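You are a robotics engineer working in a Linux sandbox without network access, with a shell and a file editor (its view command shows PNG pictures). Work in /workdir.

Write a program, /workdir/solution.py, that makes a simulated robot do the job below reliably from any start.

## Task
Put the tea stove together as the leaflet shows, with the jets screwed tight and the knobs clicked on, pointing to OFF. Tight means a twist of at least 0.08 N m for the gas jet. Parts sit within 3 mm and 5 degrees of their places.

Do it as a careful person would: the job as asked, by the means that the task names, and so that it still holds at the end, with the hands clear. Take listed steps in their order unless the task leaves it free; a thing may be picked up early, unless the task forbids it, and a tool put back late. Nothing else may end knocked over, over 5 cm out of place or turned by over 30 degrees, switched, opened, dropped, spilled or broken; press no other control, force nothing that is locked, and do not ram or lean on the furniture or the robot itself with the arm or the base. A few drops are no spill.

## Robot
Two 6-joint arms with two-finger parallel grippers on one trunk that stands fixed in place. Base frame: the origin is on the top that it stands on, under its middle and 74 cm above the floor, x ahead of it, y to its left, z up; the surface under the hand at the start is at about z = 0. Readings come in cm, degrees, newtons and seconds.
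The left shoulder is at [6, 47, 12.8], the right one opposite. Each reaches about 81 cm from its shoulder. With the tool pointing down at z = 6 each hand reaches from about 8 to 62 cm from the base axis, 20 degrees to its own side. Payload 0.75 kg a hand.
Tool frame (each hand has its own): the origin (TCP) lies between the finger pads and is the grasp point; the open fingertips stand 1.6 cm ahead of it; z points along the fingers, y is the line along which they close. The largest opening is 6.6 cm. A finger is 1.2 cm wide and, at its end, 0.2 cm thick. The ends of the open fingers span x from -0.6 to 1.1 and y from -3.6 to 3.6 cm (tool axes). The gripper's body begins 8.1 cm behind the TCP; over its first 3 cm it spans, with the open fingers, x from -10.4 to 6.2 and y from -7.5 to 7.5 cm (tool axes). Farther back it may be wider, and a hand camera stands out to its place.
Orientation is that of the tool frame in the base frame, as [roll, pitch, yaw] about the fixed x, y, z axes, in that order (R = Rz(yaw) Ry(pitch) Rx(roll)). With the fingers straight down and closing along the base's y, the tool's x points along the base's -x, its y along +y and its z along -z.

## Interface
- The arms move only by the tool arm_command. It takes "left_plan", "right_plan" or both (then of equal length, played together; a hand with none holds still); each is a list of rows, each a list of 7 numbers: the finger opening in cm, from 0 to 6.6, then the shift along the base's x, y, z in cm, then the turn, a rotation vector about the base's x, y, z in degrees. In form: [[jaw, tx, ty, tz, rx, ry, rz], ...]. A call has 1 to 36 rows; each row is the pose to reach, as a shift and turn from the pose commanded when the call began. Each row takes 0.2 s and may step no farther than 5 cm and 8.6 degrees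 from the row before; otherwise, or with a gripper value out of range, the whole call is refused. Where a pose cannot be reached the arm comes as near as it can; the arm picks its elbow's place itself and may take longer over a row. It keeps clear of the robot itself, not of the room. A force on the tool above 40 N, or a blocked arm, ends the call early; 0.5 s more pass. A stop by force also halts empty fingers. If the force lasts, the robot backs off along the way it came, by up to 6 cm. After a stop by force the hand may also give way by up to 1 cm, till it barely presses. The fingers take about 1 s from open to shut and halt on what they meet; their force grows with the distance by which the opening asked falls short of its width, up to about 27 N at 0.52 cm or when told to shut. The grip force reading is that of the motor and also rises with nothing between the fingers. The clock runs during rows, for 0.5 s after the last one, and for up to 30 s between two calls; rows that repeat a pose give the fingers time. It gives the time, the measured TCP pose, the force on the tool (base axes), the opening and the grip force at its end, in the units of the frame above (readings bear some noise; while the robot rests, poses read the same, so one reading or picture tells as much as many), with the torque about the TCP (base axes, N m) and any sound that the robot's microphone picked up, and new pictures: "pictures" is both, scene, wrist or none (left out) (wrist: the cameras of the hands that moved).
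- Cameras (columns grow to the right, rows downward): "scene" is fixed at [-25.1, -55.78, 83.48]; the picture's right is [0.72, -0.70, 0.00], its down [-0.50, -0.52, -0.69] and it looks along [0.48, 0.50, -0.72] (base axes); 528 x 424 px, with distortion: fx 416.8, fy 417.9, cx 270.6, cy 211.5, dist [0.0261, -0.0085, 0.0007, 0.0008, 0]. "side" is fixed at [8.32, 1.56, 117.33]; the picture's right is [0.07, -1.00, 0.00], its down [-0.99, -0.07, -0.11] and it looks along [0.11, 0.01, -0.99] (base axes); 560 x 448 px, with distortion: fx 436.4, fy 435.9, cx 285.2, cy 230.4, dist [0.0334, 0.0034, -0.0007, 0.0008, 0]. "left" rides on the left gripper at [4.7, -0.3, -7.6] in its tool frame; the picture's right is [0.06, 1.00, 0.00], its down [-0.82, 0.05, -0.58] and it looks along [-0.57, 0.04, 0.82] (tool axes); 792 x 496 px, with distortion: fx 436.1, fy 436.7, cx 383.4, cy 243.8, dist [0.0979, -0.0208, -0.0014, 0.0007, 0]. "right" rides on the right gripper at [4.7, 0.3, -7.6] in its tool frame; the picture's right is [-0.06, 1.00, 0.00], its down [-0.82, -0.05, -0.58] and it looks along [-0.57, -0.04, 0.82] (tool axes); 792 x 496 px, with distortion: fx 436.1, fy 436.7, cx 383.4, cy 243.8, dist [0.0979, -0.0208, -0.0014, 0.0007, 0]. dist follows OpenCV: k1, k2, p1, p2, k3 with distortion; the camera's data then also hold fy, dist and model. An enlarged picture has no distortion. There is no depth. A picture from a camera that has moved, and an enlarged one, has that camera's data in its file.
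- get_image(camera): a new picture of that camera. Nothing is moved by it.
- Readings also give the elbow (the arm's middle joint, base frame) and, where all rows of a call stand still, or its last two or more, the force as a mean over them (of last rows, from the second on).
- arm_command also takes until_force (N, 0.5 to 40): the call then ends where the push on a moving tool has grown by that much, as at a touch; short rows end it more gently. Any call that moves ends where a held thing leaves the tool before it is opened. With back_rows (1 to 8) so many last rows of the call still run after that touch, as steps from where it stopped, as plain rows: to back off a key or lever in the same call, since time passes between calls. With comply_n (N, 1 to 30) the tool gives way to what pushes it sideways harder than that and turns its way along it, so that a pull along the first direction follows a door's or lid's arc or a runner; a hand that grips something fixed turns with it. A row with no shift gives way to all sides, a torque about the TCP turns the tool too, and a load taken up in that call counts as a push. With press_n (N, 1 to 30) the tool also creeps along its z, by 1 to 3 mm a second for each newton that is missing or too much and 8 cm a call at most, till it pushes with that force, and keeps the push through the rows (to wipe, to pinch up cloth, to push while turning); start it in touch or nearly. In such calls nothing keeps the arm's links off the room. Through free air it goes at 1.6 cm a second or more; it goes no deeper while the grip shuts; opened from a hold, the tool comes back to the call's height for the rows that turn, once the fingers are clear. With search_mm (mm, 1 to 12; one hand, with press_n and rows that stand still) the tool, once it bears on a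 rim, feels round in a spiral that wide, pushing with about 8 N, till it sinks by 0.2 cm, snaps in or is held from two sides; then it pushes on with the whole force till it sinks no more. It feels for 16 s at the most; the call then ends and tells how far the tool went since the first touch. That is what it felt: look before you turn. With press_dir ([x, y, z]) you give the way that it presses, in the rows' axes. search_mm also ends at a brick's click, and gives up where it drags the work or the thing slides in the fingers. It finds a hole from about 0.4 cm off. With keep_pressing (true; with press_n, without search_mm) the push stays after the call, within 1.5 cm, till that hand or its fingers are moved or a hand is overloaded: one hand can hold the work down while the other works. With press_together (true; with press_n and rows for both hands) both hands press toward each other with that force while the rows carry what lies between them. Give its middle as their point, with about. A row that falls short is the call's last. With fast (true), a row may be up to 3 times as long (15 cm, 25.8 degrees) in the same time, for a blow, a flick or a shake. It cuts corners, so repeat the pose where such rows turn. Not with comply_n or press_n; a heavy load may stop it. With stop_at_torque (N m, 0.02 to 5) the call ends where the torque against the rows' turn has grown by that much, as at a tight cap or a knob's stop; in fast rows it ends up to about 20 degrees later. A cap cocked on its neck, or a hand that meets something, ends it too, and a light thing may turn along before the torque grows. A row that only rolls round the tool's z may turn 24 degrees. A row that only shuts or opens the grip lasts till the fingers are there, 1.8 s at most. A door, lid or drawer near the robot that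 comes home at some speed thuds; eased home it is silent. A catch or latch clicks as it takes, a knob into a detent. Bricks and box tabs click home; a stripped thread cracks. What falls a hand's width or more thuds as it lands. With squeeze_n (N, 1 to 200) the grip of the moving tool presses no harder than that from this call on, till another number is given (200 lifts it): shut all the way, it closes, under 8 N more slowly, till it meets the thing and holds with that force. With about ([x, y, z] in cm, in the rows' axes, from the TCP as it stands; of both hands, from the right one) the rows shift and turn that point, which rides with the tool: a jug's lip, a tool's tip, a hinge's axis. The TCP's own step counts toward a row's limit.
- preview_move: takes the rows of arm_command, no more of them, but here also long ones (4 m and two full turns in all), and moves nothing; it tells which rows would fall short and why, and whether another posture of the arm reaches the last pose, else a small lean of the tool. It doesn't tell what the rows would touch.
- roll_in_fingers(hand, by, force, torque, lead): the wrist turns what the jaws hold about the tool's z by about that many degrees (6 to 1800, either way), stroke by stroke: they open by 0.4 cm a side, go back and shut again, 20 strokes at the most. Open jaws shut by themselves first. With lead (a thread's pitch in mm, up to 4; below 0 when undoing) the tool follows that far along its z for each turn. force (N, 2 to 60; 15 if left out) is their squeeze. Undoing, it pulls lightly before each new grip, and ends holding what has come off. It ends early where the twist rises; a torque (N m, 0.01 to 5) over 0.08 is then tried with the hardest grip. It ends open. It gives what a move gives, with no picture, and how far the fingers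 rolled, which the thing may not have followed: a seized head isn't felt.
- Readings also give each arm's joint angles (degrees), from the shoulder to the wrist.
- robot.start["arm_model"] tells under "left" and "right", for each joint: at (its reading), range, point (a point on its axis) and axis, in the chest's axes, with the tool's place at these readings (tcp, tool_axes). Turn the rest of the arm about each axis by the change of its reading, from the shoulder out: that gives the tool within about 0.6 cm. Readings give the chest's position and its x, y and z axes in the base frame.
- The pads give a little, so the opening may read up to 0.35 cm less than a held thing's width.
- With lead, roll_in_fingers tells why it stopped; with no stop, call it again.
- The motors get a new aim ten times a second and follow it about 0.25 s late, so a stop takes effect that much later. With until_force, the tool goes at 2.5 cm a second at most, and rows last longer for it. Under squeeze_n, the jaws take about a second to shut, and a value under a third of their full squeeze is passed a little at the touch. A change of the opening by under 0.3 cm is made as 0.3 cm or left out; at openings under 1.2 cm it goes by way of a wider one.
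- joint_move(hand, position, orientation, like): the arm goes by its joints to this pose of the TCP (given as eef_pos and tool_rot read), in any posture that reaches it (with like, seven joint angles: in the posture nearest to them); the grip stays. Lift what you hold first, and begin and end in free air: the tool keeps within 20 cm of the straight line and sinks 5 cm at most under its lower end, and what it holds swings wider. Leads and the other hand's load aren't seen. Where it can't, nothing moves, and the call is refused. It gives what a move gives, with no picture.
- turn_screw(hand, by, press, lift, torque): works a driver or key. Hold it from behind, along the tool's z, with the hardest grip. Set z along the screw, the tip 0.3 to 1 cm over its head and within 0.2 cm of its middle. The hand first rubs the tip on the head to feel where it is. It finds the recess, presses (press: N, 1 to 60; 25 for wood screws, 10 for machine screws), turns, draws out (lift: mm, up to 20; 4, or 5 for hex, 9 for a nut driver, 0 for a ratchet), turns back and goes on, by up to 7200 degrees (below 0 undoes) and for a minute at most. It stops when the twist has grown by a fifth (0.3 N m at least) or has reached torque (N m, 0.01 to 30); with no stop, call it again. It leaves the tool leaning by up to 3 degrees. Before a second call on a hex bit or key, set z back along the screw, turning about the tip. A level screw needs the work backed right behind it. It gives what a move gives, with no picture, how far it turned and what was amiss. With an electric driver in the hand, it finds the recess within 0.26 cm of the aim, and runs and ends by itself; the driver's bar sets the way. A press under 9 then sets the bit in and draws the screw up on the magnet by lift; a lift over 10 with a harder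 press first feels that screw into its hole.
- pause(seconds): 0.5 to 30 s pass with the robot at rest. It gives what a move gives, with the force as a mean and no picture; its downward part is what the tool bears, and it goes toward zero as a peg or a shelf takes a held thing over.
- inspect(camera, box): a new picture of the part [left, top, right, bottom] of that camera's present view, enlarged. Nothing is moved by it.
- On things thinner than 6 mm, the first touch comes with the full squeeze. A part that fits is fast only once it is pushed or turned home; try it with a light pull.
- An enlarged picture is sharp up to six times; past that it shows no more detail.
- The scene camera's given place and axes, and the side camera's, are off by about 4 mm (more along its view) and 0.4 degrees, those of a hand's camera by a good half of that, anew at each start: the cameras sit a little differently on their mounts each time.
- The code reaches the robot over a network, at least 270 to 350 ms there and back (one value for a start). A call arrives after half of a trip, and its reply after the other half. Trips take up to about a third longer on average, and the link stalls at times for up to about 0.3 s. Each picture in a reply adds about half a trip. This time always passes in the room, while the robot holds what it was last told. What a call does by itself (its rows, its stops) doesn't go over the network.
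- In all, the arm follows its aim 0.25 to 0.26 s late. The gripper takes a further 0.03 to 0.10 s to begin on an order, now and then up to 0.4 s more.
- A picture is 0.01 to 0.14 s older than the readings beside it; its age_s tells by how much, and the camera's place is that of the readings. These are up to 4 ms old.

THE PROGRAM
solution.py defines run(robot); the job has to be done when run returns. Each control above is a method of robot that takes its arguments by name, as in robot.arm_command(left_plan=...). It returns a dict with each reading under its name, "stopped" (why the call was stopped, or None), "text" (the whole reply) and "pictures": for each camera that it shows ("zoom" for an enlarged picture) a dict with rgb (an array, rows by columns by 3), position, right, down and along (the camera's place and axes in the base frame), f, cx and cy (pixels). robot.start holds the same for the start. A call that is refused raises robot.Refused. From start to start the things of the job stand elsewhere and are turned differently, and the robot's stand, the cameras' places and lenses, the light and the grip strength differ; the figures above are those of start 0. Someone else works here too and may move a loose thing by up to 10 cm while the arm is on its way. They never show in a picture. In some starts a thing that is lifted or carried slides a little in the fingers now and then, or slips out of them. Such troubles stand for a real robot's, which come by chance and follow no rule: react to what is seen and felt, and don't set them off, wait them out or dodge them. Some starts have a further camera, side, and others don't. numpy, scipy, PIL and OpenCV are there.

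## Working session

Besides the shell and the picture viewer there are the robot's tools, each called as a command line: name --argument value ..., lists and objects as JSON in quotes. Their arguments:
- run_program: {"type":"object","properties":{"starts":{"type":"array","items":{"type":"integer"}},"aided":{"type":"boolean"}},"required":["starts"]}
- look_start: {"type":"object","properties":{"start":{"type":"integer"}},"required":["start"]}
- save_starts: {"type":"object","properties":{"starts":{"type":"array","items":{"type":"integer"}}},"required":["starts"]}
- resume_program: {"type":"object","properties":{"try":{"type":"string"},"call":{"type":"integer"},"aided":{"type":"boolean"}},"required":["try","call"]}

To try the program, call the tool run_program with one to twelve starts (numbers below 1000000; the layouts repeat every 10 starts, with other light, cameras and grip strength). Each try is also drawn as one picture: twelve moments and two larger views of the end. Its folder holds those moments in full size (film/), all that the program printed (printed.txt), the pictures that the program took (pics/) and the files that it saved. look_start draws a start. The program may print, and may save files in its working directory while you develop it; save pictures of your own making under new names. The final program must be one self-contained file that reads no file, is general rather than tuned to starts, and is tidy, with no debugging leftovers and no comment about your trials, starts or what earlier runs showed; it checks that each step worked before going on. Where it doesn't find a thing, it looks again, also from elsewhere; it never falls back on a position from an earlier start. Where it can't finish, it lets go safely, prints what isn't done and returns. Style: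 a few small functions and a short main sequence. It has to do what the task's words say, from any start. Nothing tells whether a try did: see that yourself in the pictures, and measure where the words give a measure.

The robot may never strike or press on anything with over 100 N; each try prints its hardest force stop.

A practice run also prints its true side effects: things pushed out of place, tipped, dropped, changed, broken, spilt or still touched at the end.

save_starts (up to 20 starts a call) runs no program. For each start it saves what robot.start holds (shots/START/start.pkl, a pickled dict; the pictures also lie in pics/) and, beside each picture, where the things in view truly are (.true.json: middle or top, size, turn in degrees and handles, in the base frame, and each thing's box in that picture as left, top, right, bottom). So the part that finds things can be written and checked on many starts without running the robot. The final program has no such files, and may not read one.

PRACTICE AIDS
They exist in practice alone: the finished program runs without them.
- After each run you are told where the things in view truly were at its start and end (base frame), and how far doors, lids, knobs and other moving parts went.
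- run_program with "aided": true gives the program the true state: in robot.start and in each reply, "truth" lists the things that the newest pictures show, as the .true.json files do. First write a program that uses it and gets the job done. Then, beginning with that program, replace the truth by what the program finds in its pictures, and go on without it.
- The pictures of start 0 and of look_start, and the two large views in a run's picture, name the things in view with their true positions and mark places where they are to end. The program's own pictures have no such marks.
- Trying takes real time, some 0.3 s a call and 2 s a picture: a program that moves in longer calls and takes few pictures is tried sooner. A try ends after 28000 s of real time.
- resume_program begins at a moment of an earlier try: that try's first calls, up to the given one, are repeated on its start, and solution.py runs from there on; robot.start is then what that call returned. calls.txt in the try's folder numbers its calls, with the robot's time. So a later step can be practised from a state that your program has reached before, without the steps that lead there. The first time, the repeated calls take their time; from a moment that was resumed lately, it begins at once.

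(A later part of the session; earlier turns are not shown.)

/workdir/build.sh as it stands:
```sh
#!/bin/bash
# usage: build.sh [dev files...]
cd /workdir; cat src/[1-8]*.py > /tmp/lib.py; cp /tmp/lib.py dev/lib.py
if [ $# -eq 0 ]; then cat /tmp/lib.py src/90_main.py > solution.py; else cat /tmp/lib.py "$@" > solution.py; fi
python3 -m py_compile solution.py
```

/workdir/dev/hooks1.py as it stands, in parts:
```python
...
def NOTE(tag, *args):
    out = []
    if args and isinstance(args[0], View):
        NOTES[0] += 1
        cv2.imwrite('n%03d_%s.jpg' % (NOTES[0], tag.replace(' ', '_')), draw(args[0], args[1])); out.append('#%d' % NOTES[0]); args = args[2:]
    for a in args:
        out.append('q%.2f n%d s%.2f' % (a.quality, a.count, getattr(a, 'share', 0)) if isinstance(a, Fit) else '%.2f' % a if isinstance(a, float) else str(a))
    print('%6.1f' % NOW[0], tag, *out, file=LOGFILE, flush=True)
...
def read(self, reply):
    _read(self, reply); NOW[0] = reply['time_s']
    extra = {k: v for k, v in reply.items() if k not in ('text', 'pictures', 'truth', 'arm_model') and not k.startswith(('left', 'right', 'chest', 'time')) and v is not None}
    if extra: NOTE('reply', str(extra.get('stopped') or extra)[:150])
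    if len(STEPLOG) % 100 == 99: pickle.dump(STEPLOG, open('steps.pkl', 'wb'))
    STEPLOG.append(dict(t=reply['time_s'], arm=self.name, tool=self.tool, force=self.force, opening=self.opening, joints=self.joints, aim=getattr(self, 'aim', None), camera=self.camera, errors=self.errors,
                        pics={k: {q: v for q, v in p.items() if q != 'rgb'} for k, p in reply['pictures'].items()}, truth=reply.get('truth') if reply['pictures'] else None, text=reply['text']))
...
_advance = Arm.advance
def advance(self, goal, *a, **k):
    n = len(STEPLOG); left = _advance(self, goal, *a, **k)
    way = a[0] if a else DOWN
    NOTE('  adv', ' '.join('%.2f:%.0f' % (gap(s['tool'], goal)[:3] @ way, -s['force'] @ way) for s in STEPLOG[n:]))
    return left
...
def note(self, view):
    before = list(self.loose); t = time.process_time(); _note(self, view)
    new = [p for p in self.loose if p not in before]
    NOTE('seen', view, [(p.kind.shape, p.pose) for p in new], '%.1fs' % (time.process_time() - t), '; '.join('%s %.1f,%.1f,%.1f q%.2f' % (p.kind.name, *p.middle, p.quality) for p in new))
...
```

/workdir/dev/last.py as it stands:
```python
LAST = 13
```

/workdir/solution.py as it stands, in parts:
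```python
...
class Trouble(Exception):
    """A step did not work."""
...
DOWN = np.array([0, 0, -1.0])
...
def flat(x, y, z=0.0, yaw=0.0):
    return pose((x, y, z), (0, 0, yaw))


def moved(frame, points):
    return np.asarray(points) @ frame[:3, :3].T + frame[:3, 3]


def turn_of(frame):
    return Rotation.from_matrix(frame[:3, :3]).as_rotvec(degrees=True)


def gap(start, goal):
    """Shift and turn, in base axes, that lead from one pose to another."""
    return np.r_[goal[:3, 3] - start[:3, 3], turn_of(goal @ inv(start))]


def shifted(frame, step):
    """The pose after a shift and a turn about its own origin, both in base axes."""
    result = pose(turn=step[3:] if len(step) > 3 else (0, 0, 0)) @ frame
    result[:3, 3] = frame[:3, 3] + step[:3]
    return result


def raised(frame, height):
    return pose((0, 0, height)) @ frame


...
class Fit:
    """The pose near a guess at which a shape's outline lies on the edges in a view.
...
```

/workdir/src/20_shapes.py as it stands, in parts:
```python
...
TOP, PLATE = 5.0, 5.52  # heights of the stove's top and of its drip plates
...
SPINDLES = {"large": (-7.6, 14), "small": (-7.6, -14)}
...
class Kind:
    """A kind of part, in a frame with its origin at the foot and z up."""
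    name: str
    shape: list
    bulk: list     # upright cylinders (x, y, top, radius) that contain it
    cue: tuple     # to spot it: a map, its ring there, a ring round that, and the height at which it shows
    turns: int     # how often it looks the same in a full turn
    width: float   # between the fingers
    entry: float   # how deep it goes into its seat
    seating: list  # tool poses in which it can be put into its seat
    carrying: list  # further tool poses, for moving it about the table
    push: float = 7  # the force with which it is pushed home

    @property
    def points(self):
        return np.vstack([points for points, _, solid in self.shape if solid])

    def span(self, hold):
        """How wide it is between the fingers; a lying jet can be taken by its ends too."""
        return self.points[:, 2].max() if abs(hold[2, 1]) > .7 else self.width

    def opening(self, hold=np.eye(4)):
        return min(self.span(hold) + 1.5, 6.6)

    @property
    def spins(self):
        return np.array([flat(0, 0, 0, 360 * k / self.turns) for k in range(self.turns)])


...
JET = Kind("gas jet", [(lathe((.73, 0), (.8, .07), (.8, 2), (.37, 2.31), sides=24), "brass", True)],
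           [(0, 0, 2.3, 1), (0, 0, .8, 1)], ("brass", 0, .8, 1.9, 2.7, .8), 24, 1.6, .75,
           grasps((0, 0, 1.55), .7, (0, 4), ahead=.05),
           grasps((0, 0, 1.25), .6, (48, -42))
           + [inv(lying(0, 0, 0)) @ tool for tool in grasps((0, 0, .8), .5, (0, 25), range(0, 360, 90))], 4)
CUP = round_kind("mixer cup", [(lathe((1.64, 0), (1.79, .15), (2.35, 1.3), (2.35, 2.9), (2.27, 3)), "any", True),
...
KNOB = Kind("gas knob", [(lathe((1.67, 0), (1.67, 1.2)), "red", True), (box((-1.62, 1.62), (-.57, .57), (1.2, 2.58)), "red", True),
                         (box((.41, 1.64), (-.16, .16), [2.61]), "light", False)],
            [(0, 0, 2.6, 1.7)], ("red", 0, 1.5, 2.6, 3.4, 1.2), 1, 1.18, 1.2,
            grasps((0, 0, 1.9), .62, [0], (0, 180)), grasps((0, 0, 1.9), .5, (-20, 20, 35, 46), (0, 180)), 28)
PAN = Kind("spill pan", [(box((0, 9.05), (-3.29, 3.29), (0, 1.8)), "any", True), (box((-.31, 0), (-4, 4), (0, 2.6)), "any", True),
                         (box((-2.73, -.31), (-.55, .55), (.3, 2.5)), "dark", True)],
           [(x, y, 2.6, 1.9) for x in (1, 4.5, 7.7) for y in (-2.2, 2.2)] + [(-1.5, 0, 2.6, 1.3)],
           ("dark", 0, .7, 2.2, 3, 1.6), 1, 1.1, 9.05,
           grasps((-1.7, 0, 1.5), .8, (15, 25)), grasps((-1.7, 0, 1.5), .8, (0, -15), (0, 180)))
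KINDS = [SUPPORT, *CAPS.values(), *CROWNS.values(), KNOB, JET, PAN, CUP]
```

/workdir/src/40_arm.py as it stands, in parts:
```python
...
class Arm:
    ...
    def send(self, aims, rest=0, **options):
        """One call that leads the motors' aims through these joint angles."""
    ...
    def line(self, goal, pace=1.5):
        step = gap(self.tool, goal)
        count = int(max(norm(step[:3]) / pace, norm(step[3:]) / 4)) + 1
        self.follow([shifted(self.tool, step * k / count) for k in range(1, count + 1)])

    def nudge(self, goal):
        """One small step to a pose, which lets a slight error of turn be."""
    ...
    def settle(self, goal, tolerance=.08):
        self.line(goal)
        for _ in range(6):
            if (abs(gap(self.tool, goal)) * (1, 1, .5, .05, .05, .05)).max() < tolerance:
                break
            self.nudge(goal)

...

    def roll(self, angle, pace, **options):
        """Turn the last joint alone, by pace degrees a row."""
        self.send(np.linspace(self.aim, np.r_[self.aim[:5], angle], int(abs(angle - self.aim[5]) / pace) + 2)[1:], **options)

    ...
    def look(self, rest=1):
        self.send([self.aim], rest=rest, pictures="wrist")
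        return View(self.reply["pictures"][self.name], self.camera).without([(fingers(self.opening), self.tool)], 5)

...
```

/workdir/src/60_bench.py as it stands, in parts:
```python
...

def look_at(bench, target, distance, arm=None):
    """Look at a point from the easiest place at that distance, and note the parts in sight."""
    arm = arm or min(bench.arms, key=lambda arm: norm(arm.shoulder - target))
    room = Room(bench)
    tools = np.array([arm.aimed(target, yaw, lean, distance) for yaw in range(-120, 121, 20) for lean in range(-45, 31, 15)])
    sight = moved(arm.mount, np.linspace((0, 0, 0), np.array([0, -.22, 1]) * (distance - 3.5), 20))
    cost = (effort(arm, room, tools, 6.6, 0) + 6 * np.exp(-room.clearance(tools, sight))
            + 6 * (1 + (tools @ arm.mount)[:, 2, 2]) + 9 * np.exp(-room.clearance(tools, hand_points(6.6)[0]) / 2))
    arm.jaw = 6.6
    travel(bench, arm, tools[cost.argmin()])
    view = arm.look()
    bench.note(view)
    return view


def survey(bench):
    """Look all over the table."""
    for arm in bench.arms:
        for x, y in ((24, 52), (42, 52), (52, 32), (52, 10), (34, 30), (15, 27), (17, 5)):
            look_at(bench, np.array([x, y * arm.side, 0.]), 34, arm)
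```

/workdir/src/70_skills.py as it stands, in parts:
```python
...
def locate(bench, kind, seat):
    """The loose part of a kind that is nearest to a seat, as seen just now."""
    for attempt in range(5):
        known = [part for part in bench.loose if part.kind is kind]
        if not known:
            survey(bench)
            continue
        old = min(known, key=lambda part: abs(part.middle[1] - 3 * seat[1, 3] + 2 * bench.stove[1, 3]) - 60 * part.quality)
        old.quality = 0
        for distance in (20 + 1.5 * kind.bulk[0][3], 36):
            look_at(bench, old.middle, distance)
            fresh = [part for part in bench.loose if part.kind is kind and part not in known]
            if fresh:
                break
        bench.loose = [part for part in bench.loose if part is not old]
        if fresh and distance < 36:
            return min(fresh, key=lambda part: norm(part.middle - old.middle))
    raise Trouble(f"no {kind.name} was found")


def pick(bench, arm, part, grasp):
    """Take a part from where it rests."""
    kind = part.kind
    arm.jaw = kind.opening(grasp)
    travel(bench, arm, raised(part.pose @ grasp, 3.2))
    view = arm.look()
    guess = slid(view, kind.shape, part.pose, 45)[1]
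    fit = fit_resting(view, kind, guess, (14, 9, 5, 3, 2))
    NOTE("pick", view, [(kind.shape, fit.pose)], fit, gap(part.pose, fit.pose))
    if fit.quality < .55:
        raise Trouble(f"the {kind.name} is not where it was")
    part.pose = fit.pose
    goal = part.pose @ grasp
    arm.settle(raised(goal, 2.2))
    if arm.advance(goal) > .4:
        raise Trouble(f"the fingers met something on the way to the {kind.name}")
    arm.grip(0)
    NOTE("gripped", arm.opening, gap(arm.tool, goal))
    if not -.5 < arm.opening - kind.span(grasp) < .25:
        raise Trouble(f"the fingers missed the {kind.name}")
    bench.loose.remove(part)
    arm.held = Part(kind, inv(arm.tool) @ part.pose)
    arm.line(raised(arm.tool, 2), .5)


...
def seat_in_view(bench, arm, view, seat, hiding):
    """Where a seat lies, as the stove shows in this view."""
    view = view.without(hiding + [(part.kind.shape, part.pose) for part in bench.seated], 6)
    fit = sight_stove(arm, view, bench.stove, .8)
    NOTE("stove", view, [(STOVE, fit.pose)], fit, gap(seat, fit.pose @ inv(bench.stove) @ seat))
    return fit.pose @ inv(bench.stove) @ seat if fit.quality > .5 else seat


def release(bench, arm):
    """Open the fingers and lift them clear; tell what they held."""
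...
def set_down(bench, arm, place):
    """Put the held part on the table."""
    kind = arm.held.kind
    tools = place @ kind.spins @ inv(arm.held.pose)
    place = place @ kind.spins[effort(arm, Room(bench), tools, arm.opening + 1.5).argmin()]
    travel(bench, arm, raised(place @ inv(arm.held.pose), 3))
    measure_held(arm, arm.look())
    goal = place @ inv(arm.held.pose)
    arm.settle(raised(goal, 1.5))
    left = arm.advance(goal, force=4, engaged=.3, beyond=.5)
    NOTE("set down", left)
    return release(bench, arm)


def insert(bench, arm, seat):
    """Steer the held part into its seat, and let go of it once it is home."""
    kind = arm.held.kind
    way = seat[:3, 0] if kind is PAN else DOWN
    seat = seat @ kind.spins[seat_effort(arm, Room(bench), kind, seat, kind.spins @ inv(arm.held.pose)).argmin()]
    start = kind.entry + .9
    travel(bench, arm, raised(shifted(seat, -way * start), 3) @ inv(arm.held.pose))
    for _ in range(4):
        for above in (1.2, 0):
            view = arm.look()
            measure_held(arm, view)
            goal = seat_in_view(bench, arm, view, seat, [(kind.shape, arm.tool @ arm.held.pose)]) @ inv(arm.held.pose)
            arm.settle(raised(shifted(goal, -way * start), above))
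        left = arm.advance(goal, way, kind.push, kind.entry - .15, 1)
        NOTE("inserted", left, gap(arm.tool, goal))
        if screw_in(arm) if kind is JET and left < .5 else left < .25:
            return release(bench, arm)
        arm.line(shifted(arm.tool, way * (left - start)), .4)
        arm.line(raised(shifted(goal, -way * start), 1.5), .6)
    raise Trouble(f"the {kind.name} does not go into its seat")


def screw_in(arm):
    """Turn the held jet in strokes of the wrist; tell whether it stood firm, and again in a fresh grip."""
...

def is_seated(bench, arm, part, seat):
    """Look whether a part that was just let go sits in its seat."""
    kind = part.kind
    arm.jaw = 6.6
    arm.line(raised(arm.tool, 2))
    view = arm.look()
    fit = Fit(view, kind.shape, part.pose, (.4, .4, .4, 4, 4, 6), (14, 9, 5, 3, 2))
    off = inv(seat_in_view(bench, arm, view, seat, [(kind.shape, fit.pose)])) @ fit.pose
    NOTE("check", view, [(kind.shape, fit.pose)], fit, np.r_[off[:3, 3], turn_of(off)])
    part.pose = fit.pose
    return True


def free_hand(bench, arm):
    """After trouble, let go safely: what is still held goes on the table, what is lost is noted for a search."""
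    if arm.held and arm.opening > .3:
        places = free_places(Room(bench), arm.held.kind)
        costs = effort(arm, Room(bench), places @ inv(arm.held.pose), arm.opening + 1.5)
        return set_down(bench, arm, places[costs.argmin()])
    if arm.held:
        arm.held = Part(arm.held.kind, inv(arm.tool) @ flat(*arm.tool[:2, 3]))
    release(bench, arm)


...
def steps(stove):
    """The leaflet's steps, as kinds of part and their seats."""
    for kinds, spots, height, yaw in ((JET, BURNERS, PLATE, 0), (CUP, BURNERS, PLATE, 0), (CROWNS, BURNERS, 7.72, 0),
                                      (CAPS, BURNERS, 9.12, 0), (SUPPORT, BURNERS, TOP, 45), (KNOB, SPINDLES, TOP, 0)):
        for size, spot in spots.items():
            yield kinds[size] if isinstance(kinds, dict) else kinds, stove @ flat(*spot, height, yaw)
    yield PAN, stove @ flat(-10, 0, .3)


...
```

```bash
cd /workdir; cut -c1-260 runs/024_start1/notes.txt
```

```text
 832.9 STATE 4
 844.1 seen #1 1.4s large flame crown 16.8,-31.2,0.9 q0.90; gas knob 19.9,-14.6,1.2 q1.00
 844.1 plan large flame crown right [ 16.83 -31.2    0.88] [55.61 19.46  2.11  1.19 -0.    0.05 -0.  ] [ 13. -12.   0.]
 850.4 pick #2 q0.76 n161 s1.00 [-0.02  0.02  0.05  0.05  0.29 -0.68]
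 860.7   adv 1.99:6 1.58:6 1.28:6 0.86:5 0.54:6 0.39:5 0.19:5 0.07:5 0.02:4
 862.3 gripped 5.74 [-0.09 -0.11 -0.01 -0.78  0.47 -0.03]
 871.1 held #3 q0.74 n171 s0.84 [-0.02 -0.02 -0.    0.19 -0.37 -1.49]
 884.3   adv 1.18:3 0.91:3 0.73:3 0.53:3 0.46:2 0.27:2 0.03:3 -0.07:2 -0.08:10 -0.09:7
 884.3 set down -0.08
 888.0 plan large flame crown left [ 13.01 -11.94   0.92] [-83.24  59.22   2.3    8.3   -0.36 -24.29   0.08] seat
 909.6 pick #4 q0.71 n128 s0.76 [ 0.16 -0.3   0.02 -0.06  0.1  -6.12]
 918.0   adv 1.60:4 1.20:2 0.67:2 0.57:2 0.41:3 0.20:2 0.04:3
 919.8 gripped 5.74 [-0.06  0.01  0.04 -0.07  0.17 -0.34]
 930.0 held #5 q0.75 n150 s0.83 [-0.02  0.11 -0.06  0.33  0.21  0.02]
 930.0 stove #6 q1.00 n78 s0.05 [0.02 0.07 0.01 0.04 0.08 0.  ]
 938.8 held #7 q0.66 n150 s0.83 [ 0.02  0.   -0.03 -0.12  0.2  -0.12]
 938.8 stove #8 q1.00 n76 s0.05 [ 0.01  0.06 -0.   -0.05  0.2  -0.1 ]
 955.4   adv 1.47:2 1.22:3 0.87:2 0.75:2 0.57:-2 0.39:1 0.37:2 0.30:4 0.18:2 0.06:3 -0.05:4 -0.07:8 -0.08:10 -0.07:0
 955.4 inserted -0.08 [-0.07  0.27  0.07  0.83  0.77  0.06]
 961.5 stove #9 q1.00 n101 s0.06 [ 0.04  0.06  0.   -0.02  0.14 -0.08]
 961.5 check #10 q0.96 n80 s0.38 [ 0.03 -0.18 -0.09 -4.37 -1.16 72.85]
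 961.5 STATE 5
 969.0 seen #11 1.0s small flame crown 42.9,52.3,1.2 q0.94
 969.0 plan small flame crown left [42.86 52.27  1.22] [  8.16  37.     2.83  -2.09   0.03 -24.02  -0.01] seat
 975.7 pick #12 q0.70 n111 s0.73 [-0.09 -0.01 -0.15  0.06 -0.36 -2.55]
 985.1   adv 1.84:5 1.36:4 1.06:4 0.78:5 0.55:4 0.42:6 0.21:4 0.03:5
 986.9 gripped 4.29 [ 0.13  0.07  0.02  0.49  0.19 -0.3 ]
1000.8 held #13 q0.74 n125 s0.83 [-0.03 -0.02  0.16  0.23 -0.49  0.36]
1000.8 stove #14 q1.00 n101 s0.03 [ 0.11  0.06  0.03  0.01  0.11 -0.04]
1003.1 held #15 q0.75 n123 s0.82 [-0.01 -0.    0.02  0.1  -0.15  0.81]
1003.1 stove #16 q1.00 n111 s0.03 [ 0.11  0.04  0.03 -0.03  0.08 -0.01]
1026.1   adv 1.68:1 1.41:-0 1.19:-1 0.96:-0 0.93:-3 0.50:2 0.25:1 0.08:1 -0.10:6 -0.10:1 -0.10:2 -0.11:3 -0.08:4 -0.10:7 0.15:-4
1026.1 inserted -0.10 [-0.    0.01 -0.15  0.77  0.91 -0.29]
1032.3 stove #17 q1.00 n103 s0.03 [ 0.08  0.05  0.04  0.23 -0.    0.07]
1032.3 check #18 q1.00 n43 s0.23 [ -0.13   0.27   0.48  -3.44  -6.63 -59.69]
1032.3 STATE 6
1041.8 seen #19 1.5s large burner cap 53.6,46.7,0.8 q1.00
1041.8 plan large burner cap left [53.58 46.7   0.79] [ -0.34  47.62   2.27  30.22  -0.03 -11.99   0.  ] seat
1049.0 pick #20 q1.00 n84 s0.76 [-0.08 -0.03  0.08 -0.06  0.05 -0.54]
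1060.3   adv 1.93:4 1.56:4 1.12:5 0.79:4 0.48:4 0.26:5 0.10:4 0.00:4
1061.9 gripped 5.48 [ 0.07 -0.    0.02 -0.61 -0.3   0.33]
1072.1 held #21 q0.88 n97 s0.77 [-0.02  0.11 -0.03  0.1   0.53  0.29]
1072.1 stove #22 q1.00 n107 s0.09 [ 0.03  0.07 -0.   -0.08  0.18 -0.02]
1080.9 held #23 q0.67 n99 s0.79 [-0.    0.    0.01  0.2  -0.14  0.73]
1080.9 stove #24 q1.00 n110 s0.09 [-0.    0.07  0.03 -0.04  0.13 -0.01]
1096.3   adv 1.08:4 0.94:4 0.81:3 0.59:3 0.37:3 0.24:1 0.07:2 -0.05:1 -0.04:5 -0.07:7 -0.09:9 -0.09:11 -0.07:7
1096.3 inserted -0.09 [-0.08  0.32  0.07  0.91  1.44  0.12]
1102.3 stove #25 q1.00 n158 s0.13 [ 0.02  0.04  0.01 -0.03  0.07 -0.05]
1102.3 check #26 q0.90 n60 s0.55 [  0.09  -0.21  -0.06   0.27   0.11 -76.21]
1102.3 STATE 7
1114.0 seen #27 1.3s small burner cap 20.4,-44.1,0.9 q1.00
1114.0 plan small burner cap right [ 20.42 -44.05   0.9 ] [ 11.    15.42   2.2  -11.22  -0.    20.    -0.  ] [ 45. -44.   0.]
1120.2 pick #28 q1.00 n78 s1.00 [0.03 0.01 0.06 0.   0.   0.08]
1130.8   adv 1.90:4 1.50:5 1.03:5 0.74:5 0.50:6 0.28:5 0.06:2 0.01:4
1132.6 gripped 4.18 [ 0.    0.01  0.02 -0.25  0.36  0.15]
1140.2 held #29 q1.00 n75 s0.72 [-0.02 -0.01  0.01 -0.2   0.24  0.19]
1149.5   adv 1.00:2 0.60:0 0.42:1 0.24:3 0.12:3 0.03:5 0.04:1
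1149.5 set down 0.03
1153.1 plan small burner cap right [ 44.92 -44.1    0.94] [  4.1   38.8    2.45  26.36   0.15 -24.13  -0.03] seat
1161.7 pick #30 q1.00 n67 s0.78 [ 0.06  0.04 -0.03 -0.02  0.18 -2.56]
1171.0   adv 1.79:6 1.50:6 1.17:4 0.70:5 0.34:4 0.28:3 0.19:5 -0.03:4
1172.8 gripped 4.14 [-0.03 -0.01  0.02  0.33  1.04  0.26]
1183.6 held #31 q1.00 n71 s0.76 [ 0.18 -0.04  0.26  1.13  2.2   0.5 ]
1183.6 stove #32 q1.00 n106 s0.07 [-0.   -0.01  0.01 -0.16  0.02 -0.09]
1187.1 held #33 q0.87 n71 s0.76 [-0.    0.    0.    0.2   0.    0.41]
1187.1 stove #34 q1.00 n102 s0.07 [ 0.02 -0.    0.02 -0.08 -0.07 -0.02]
1202.5   adv 0.97:0 0.84:4 0.69:3 0.49:2 0.39:3 0.18:1 0.05:4 -0.01:3 -0.03:4 -0.10:9 -0.11:9 -0.08:11 -0.07:4
1202.5 inserted -0.08 [-0.3  -0.32  0.07 -0.6   0.56  0.11]
1208.6 stove #35 q1.00 n94 s0.06 [ 0.01 -0.02  0.05 -0.16  0.01 -0.1 ]
1208.6 check #36 q0.96 n26 s0.19 [ 0.11 -0.   -0.21 -0.66  1.1  -0.53]
1208.6 STATE 8
1222.4 seen #37 2.0s pan support 49.2,31.7,3.3 q0.86
1222.4 plan pan support left [49.19 31.66  3.32] [-20.77  41.63   6.59  13.24   0.16  -0.21  -0.  ] seat
1229.5 pick #38 q0.74 n314 s0.60 [ 0.01 -0.01  0.05  0.28  0.12  0.06]
1239.8   adv 1.81:4 1.39:3 0.99:4 0.77:5 0.49:4 0.29:4 0.05:4 0.00:3
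1241.4 gripped 0.78 [ 0.02 -0.05  0.1  -0.4  -0.44  0.36]
1251.4 held #39 q0.79 n312 s0.45 [ 0.81  0.12  0.65 -0.33  8.23  0.36]
1251.4 stove #40 q0.77 n147 s0.17 [-0.02  0.   -0.01  0.24  0.15  0.23]
1256.7 held #41 q0.74 n305 s0.44 [ 0.28 -0.    0.19 -0.01  2.44 -0.06]
1256.7 stove #42 q0.87 n111 s0.12 [-0.03  0.07  0.02  0.41  0.42  0.01]
1273.1   adv 1.12:-1 1.08:1 0.80:0 0.59:-5 0.63:0 0.51:-1 0.43:-1 0.32:-0 0.08:-0 0.06:3 0.04:9 0.06:0
1273.1 inserted 0.04 [-0.06  0.   -0.06  0.96  1.26  0.71]
1279.2 stove #43 q0.93 n134 s0.15 [-0.02  0.08  0.05  0.04  0.21  0.1 ]
1279.2 check #44 q0.61 n288 s0.50 [ 0.02 -0.11  0.03 -0.81  0.02 -0.85]
1279.2 STATE 9
1290.5 seen #45 0.9s pan support 36.8,-29.5,3.4 q0.95
1290.5 plan pan support right [ 36.79 -29.53   3.39] [ 26.04  31.39   6.81  28.98   0.06 -14.96  -0.01] seat
1298.3 pick #46 q0.77 n294 s0.45 [ 0.02 -0.01  0.02 -0.18 -0.02 -0.13]
1307.6   adv 1.80:6 1.43:5 1.08:5 0.70:5 0.48:5 0.30:5 0.17:5 -0.03:5
1309.2 gripped 0.78 [-0.03 -0.02  0.06  0.02 -0.17  0.28]
1320.0 held #47 q0.68 n314 s0.42 [ 0.1  -0.1   0.07  0.52  0.85  0.61]
1320.0 stove #48 q1.00 n119 s0.13 [-0.01 -0.03  0.04 -0.08  0.15 -0.01]
1325.1 held #49 q0.66 n315 s0.42 [ 0.01 -0.    0.    0.06  0.2   0.  ]
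1325.1 stove #50 q1.00 n110 s0.11 [ 0.01  0.    0.04 -0.03  0.04 -0.05]
1332.8   adv 0.71:1 0.33:-2 0.08:3 0.08:9 0.07:-2
1332.8 inserted 0.08 [-0.01 -0.06 -0.07 -0.17  0.56  0.12]
1339.4 stove #51 q1.00 n89 s0.09 [ 0.01 -0.01  0.02 -0.    0.06 -0.05]
1339.4 check #52 q0.69 n287 s0.45 [ 0.12 -0.   -0.01  0.11 -0.69 -0.08]
1339.4 STATE 10
1353.5 seen #53 1.0s gas knob 33.3,30.0,1.4 q0.96
1353.5 plan gas knob left [33.28 29.99  1.4 ] [-31.45  32.26   3.07  67.07   0.06  -0.04  -0.  ] seat
1363.5 pick #54 q0.94 n84 s1.00 [-0.06 -0.03 -0.07  0.07 -0.02  0.11]
1375.9   adv 1.85:5 1.43:4 0.96:3 0.66:4 0.46:5 0.31:4 0.20:3 -0.12:5
1377.5 gripped 1.07 [ 0.13 -0.1   0.23 -0.03 -0.23 -0.07]
1385.6 held #55 q0.99 n62 s0.56 [ 0.03  0.21 -0.02  0.09 -0.39  0.03]
1385.6 stove #56 q0.99 n132 s0.12 [-0.04 -0.    0.01 -0.2   0.15 -0.1 ]
1390.3 held #57 q0.98 n62 s0.56 [-0.    0.   -0.    0.05 -0.14  0.21]
1390.3 stove #58 q0.99 n146 s0.12 [-0.04 -0.01  0.01 -0.19  0.17 -0.18]
1408.7 reply {'heard': 'snap'}
1412.7   adv 1.70:3 1.29:-1 1.18:0 0.93:4 0.78:4 0.70:5 0.56:4 0.35:3 0.30:7 0.29:10 0.28:12 0.26:17 0.26:18 0.26:20 0.25:21 0.15:24 0.15:26 0.15:28 0.15:32 0.18:2
1412.7 inserted 0.15 [ 0.08 -0.02 -0.18  0.3   0.26  0.13]
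1419.1 stove #59 q0.95 n162 s0.15 [-0.06  0.    0.04  0.05  0.16  0.06]
1419.1 check #60 q0.93 n76 s1.00 [-0.02 -0.    0.17 -0.13 -1.23  0.11]
1419.1 STATE 11
1432.2 seen #61 2.0s gas knob 19.8,-14.7,1.5 q0.98
1432.2 plan gas knob right [ 19.82 -14.7    1.46] [ 66.68  35.42   3.13 -18.41   0.02  -0.03  -0.  ] seat
1439.6 pick #62 q0.95 n84 s0.99 [-0.02  0.01 -0.11  0.16 -0.1   0.35]
1450.9   adv 1.93:6 1.46:4 1.08:4 0.72:4 0.23:2 0.36:1 0.17:-2 0.06:2 0.05:4 0.04:5
1452.5 gripped 1.07 [-0.04 -0.11  0.06 -0.92  0.25  0.29]
1461.2 held #63 q1.00 n67 s0.60 [ 0.01  0.05 -0.02 -0.19 -1.22  0.03]
1461.2 stove #64 q1.00 n110 s0.10 [0.02 0.01 0.06 0.11 0.06 0.12]
1468.9 held #65 q0.95 n67 s0.60 [-0.    0.   -0.02  0.04 -0.88  0.25]
1468.9 stove #66 q1.00 n131 s0.11 [ 0.02 -0.    0.03  0.02  0.08  0.11]
1487.3 reply {'heard': 'snap'}
1497.3   adv 1.63:4 1.44:1 1.34:5 1.25:3 1.06:4 0.93:3 0.75:4 0.59:5 0.37:4 0.34:5 0.32:8 0.29:11 0.27:14 0.26:16 0.26:17 0.16:18 0.16:20 0.15:21 0.15:22 0.14:24 0.14:28 0.13:29 0.07:30 0.05:30 0.03:33 0.06:8
1497.3 inserted 0.03 [ 0.09  0.01 -0.06 -1.26  0.79 -0.08]
1503.3 stove #67 q1.00 n172 s0.17 [-0.01  0.01  0.08 -0.15  0.16  0.05]
1503.3 check #68 q0.95 n77 s1.00 [-0.03  0.01  0.15  0.35 -0.97  0.5 ]
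1503.3 STATE 12
1510.1 seen #69 2.2s spill pan 19.2,-0.5,1.6 q0.84
1510.1 plan spill pan left [19.15 -0.5   1.61] [-80.13  49.18   2.8   91.56  -0.1  -15.14   0.01] seat
1531.8 pick #70 q0.94 n104 s0.62 [-0.   -0.07 -0.32 -0.03 -0.01 -0.39]
1543.0   adv 1.73:4 1.23:1 0.89:0 0.73:2 0.24:-3 0.17:-0 0.15:1 0.16:3 0.00:-1
1544.9 gripped 1.11 [ 0.06  0.05  0.03  0.51 -0.2   0.04]
1552.4 held #71 q0.93 n28 s0.15 [ 0.12  0.01 -0.28  0.06  1.23 -0.69]
1552.4 stove #72 q0.00 n0 s0.00 [0. 0. 0. 0. 0. 0.]
1558.0 held #73 q0.93 n28 s0.15 [-0.03 -0.    0.07  0.03 -0.32  0.04]
1558.0 stove #74 q1.00 n13 s0.02 [ 0.03  0.    0.11  0.1  -0.16 -0.03]
1622.6   adv 9.56:-0 9.48:1 9.24:-1 9.22:2 9.00:1 8.77:2 8.55:2 8.42:2 8.15:3 8.03:3 7.98:3 7.80:3 7.69:3 7.38:2 7.29:3 7.17:3 7.01:3 6.88:2 6.61:3 6.49:3 6.37:4 6.17:3 5.96:4 5.68:2 5.48:2 5.21:3 5.09:3 5.05:3 4.84:4 4.75:3 4.63:4 4.37:4 4.16:4 4.05:5 3.98:4 
1622.6 inserted 0.22 [ 0.21 -0.11 -0.02 -0.82 -0.66 -0.07]
1628.6 stove #75 q0.93 n56 s0.06 [ 0.07 -0.09  0.06 -1.11 -0.28  0.17]
1628.6 check #76 q0.43 n161 s0.96 [-0.01  0.22 -0.23  1.27 -5.24 -0.37]
1628.6 STATE 13
```

View /workdir/runs/024_start1/film.png

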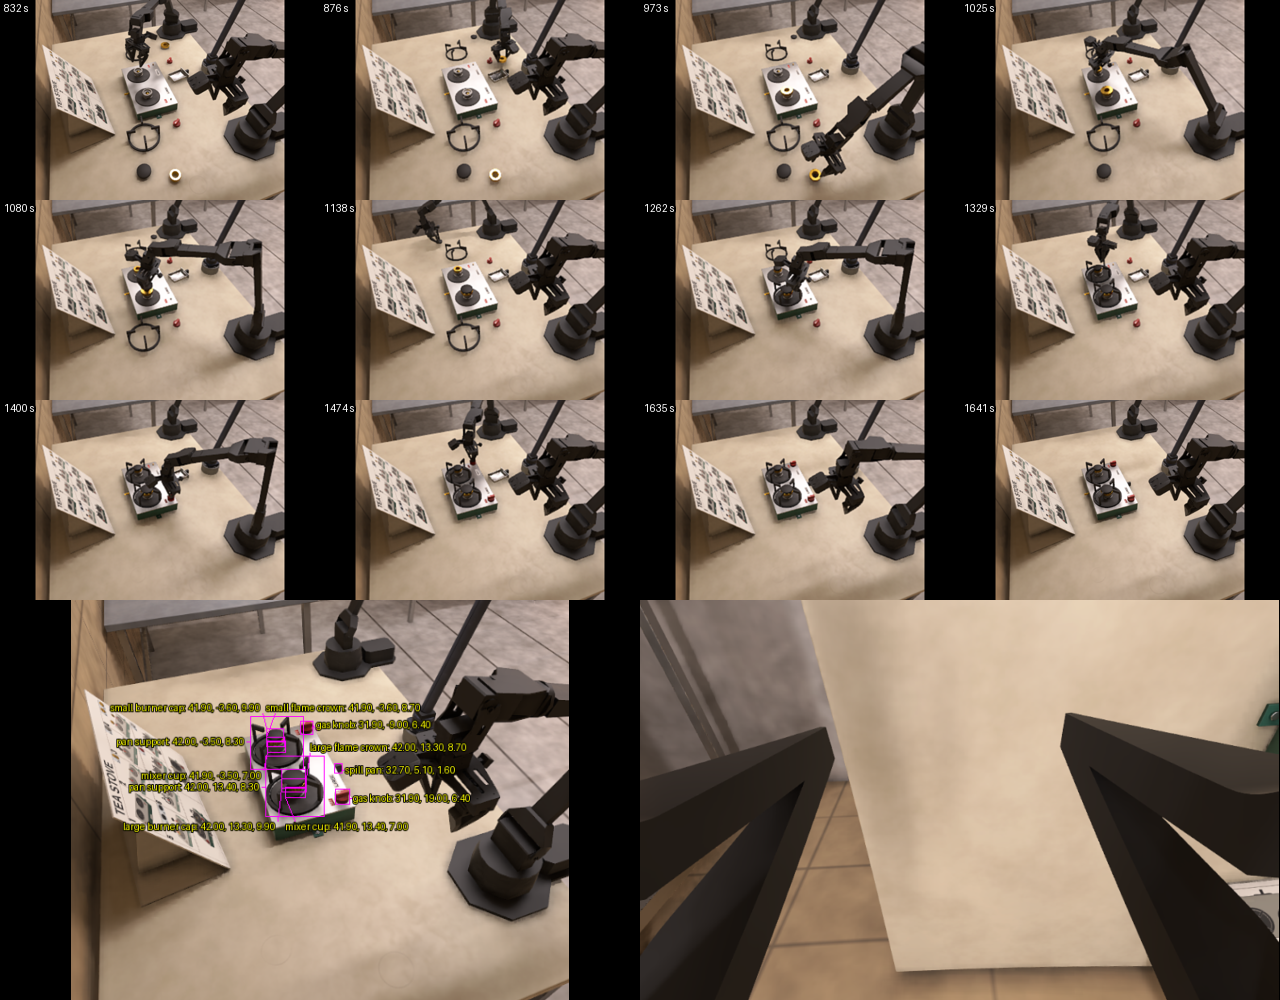

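```bash
cd /workdir; grep -A1 "adv 9.56" runs/024_start1/notes.txt | cut -c240-900; cd runs/024_start1; python3 ../../mont.py /workdir/v/m.png 3 1560 n005_held.jpg n010_check.jpg n018_check.jpg n039_held.jpg n044_check.jpg n060_check.jpg n070_pick.jpg n073_held.jpg n076_check.jpg; cat ../../mont.py
```

```text
4.16:4 4.05:5 3.98:4 3.90:3 3.71:4 3.56:5 3.45:5 3.34:4 3.06:5 2.92:5 2.69:4 2.54:5 2.33:5 2.31:4 2.13:4 1.86:4 1.75:4 1.67:5 1.40:5 1.30:5 1.18:5 1.05:6 0.89:5 0.70:6 0.65:4 0.44:6 0.34:6 0.26:5 0.22:8 0.21:5

import sys,cv2,numpy as np
def mont(files,out,cols=3,w=None,label=True):
    ims=[]
    for f in files:
        im=cv2.imread(f) if isinstance(f,str) else f
        if w: im=cv2.resize(im,(w,int(im.shape[0]*w/im.shape[1])),interpolation=cv2.INTER_AREA)
        if label and isinstance(f,str): cv2.putText(im,f.split('/')[-1][:-4],(4,14),0,0.5,(0,255,255),1)
        ims.append(im)
    H=max(i.shape[0] for i in ims);W=max(i.shape[1] for i in ims)
    rows=(len(ims)+cols-1)//cols
    o=np.zeros((rows*H,cols*W,3),np.uint8)
    for k,i in enumerate(ims):
        o[k//cols*H:k//cols*H+i.shape[0],k%cols*W:k%cols*W+i.shape[1]]=i
    cv2.imwrite(out,o)
if __name__=='__main__':
    mont(sys.argv[4:],sys.argv[1],int(sys.argv[2]),int(sys.argv[3]) or None)
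```

View /workdir/v/m.png

```text
read_image /workdir/v/m.png failed: ret.returncode=1, ret.stderr=b'convert: the picture is 4680x2928 pixels; each side may be at most 4096\n'
```

```bash
cd /workdir/runs/024_start1; python3 ../../mont.py /workdir/v/m.png 3 520 n005_held.jpg n010_check.jpg n018_check.jpg n039_held.jpg n044_check.jpg n060_check.jpg n070_pick.jpg n073_held.jpg n076_check.jpg
```

```text
(no output)
```

View /workdir/v/m.png

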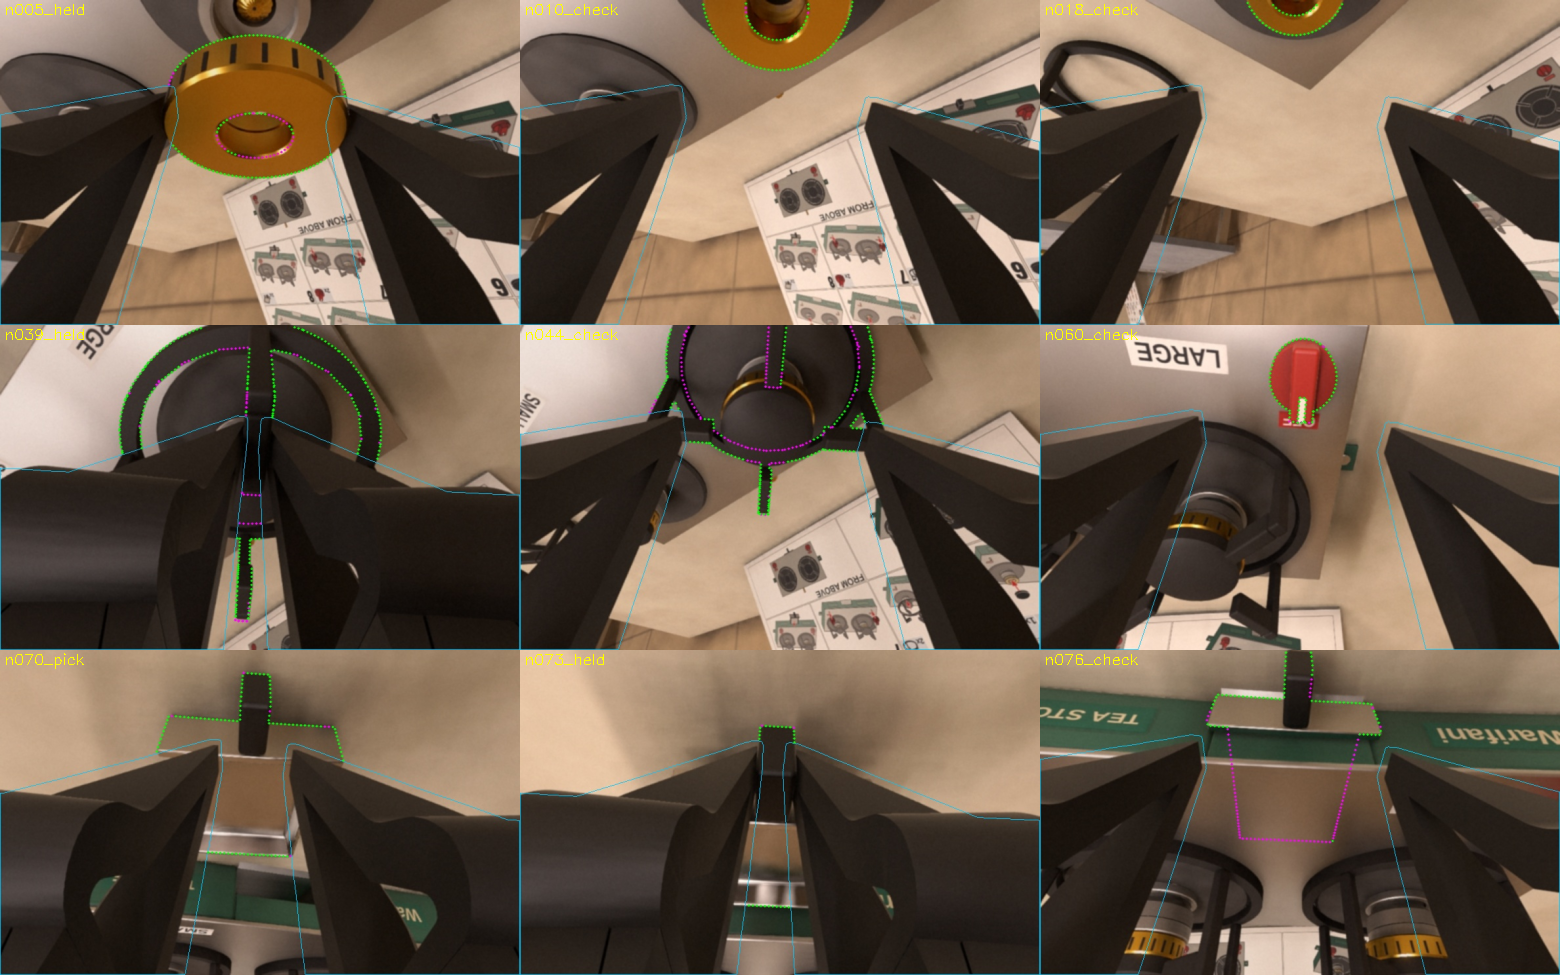

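```bash
cd /workdir; python3 - <<'E'
def sub(f,a,b):
    s=open(f).read(); assert s.count(a)==1,(f,a,s.count(a)); open(f,'w').write(s.replace(a,b))
def between(f,a,b,new):
    s=open(f).read(); i=s.index(a); j=s.index(b,i); open(f,'w').write(s[:i]+new+s[j:])
A='src/40_arm.py'
between(A,'    def advance(','    def roll(','''    def advance(self, goal, way=DOWN, force=8, snug=0.0, beyond=0.0):
        """Step along a way to a pose or beyond, until something pushes back or snaps in; tell how far is left.

        Over the last stretch, where a part is snug in its seat, the seat steers it.
        """
        left, pushes, slack = gap(self.tool, goal)[:3] @ way, [], self.aim - self.joints
        for _ in range(70):
            step = min(np.clip((left - snug) / 3, .15, .4), left + beyond)
            if step < .05:
                break
            self.nudge(shifted(self.tool, way * step) if snug and left < snug else shifted(goal, way * (step - left)))
            left = gap(self.tool, goal)[:3] @ way
            push = -self.force @ way - (np.median(pushes[-4:]) if pushes else -self.force @ way)
            if push > force or "snap" in self.reply.get("heard", ""):
                self.send([self.joints + slack])
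                break
            if len(pushes) < 2 or push < 2 and left > snug:
                pushes.append(-self.force @ way)
                slack = self.aim - self.joints
        return left

''')
B='src/60_bench.py'
sub(B,'''def look_at(bench, target, distance, arm=None):
    """Look at a point from the easiest place at that distance, and note the parts in sight."""''','''def look_at(bench, target, distance, arm=None):
    """A view of a point from the easiest place at that distance."""''')
sub(B,'''    view = arm.look()
    bench.note(view)
    return view
''','''    return arm.look()
''')
sub(B,"            look_at(bench, np.array([x, y * arm.side, 0.]), 34, arm)","            bench.note(look_at(bench, np.array([x, y * arm.side, 0.]), 34, arm))")
S='src/70_skills.py'
sub(S,"            look_at(bench, old.middle, distance)","            bench.note(look_at(bench, old.middle, distance))")
sub(S,"arm.advance(goal, force=4, engaged=.3, beyond=.5)","arm.advance(goal, force=4, snug=.3, beyond=.5)")
sub(S,'''        left = arm.advance(goal, way, kind.push, kind.entry - .15, 1)
        NOTE("inserted", left, gap(arm.tool, goal))
        if screw_in(arm) if kind is JET and left < .5 else left < .25:
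            return release(bench, arm)
        arm.line(shifted(arm.tool, way * (left - start)), .4)
        arm.line(raised(shifted(goal, -way * start), 1.5), .6)
    raise Trouble(f"the {kind.name} does not go into its seat")
''','''        if bring_home(arm, goal, way):
            return release(bench, arm)
        arm.line(shifted(arm.tool, way * (gap(arm.tool, goal)[:3] @ way - start)), .4)
        arm.line(raised(shifted(goal, -way * start), 1.5), .6)
    raise Trouble(f"the {kind.name} does not go into its seat")


def bring_home(arm, goal, way):
    """Screw on, click on, slide in or lower the held part, as its kind needs; tell whether it got there."""
    kind = arm.held.kind
    if kind is JET:
        return arm.advance(goal, way, 4, kind.entry - .15, 1) < .5 and screw_in(arm)
    if kind is KNOB:
        return arm.advance(goal, way, 31, kind.entry - .15, 1) < .35
    if kind is PAN:
        return arm.advance(goal, way, 7, .4, 1) < .4
    if arm.advance(raised(goal, .1), way, 7) > .2:
        return False
    arm.settle(raised(goal, .08))
    NOTE("lowered", gap(arm.tool, goal))
    return True
''')
between(S,'def is_seated(','def free_hand(','''def is_seated(bench, arm, part, seat):
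    """Look whether a part that was just let go sits in its seat."""
    kind = part.kind
    shape, target = (kind.shape[1:], moved(seat, (-1, 0, 2))) if kind is PAN else (kind.shape, part.middle)
    view = look_at(bench, target, 15 + 1.5 * kind.bulk[0][3], arm)
    fit = Fit(view, shape, part.pose, (.4, .4, .3, 4, 4, 6), (14, 9, 5, 3, 2), flat(*target))
    off = inv(seat_in_view(bench, arm, view, seat, [(shape, fit.pose)])) @ fit.pose
    NOTE("check", view, [(shape, fit.pose)], fit, np.r_[off[:3, 3], turn_of(off)])
    part.pose = fit.pose
    return True


''')
sub(S,"(KNOB, SPINDLES, TOP, 0)","(KNOB, SPINDLES, TOP + .1, 0)")
P='src/20_shapes.py'
sub(P,"    push: float = 7  # the force with which it is pushed home\n","")
sub(P,"range(0, 360, 90))], 4)","range(0, 360, 90))])")
sub(P,"(0, 180)), 28)","(0, 180)))")
sub('dev/hooks1.py',"    NOTE('  adv', ' '","    NOTE('  adv', gap(self.tool, goal), ' '")
E
./build.sh dev/hooks1.py dev/last.py; python3 -m pyflakes solution.py 2>/dev/null | head; grep -o "'heard'[^,]*" -r runs/02*/notes.txt | sort | uniq -c; python3 - <<'E'
import pickle
L=pickle.load(open('/workdir/runs/024_start1/steps.pkl','rb'))
print([s['text'] for s in L if 'snap' in s['text']][0])
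E
```

```text
      2 runs/024_start1/notes.txt:'heard': 'snap'}
time_s: 1408.7
left_eef_pos: [31.88, 18.53, 8.1]
left_tool_rot: [-177.2, -2.3, -174.7]
left_wrist_force: [-3.5, 3.4, 23.9]
left_wrist_torque: [0.46, 0.27, -0.1]
left_width: 1.07
left_grasp_force: 31.3
left_joint angles: [45.9, 10.4, 0.0, 105.7, 4.0, 63.3, 49.5]
left_elbow: [13.8, 38.89, 41.2]
right_eef_pos: [26.95, -46.97, 29.57]
right_tool_rot: [178.7, 0.9, 178.8]
right_wrist_force: [-0.3, 1.2, 0.3]
right_wrist_torque: [0.03, 0.0, 0.01]
right_width: 6.59
right_grasp_force: 0.1
right_joint angles: [-1.1, -27.3, 0.0, 103.1, 1.3, 103.3, 0.3]
right_elbow: [-2.51, -46.79, 42.2]
left joints allow a turn about the tool's z of: [220.0, -120.0]
chest position: [0.0, 0.0, 12.79]
chest axes: [[1.0, 0.0, 0.0002], [0.0, 1.0, 0.0001], [-0.0002, -0.0001, 1.0]]
heard: snap
```

```bash
cd /workdir; sed -i 's/"snap" in self.reply.get("heard", "")/"snap" in self.reply["text"]/' src/40_arm.py; ./build.sh dev/hooks1.py dev/last.py
```

```text
(no output)
```

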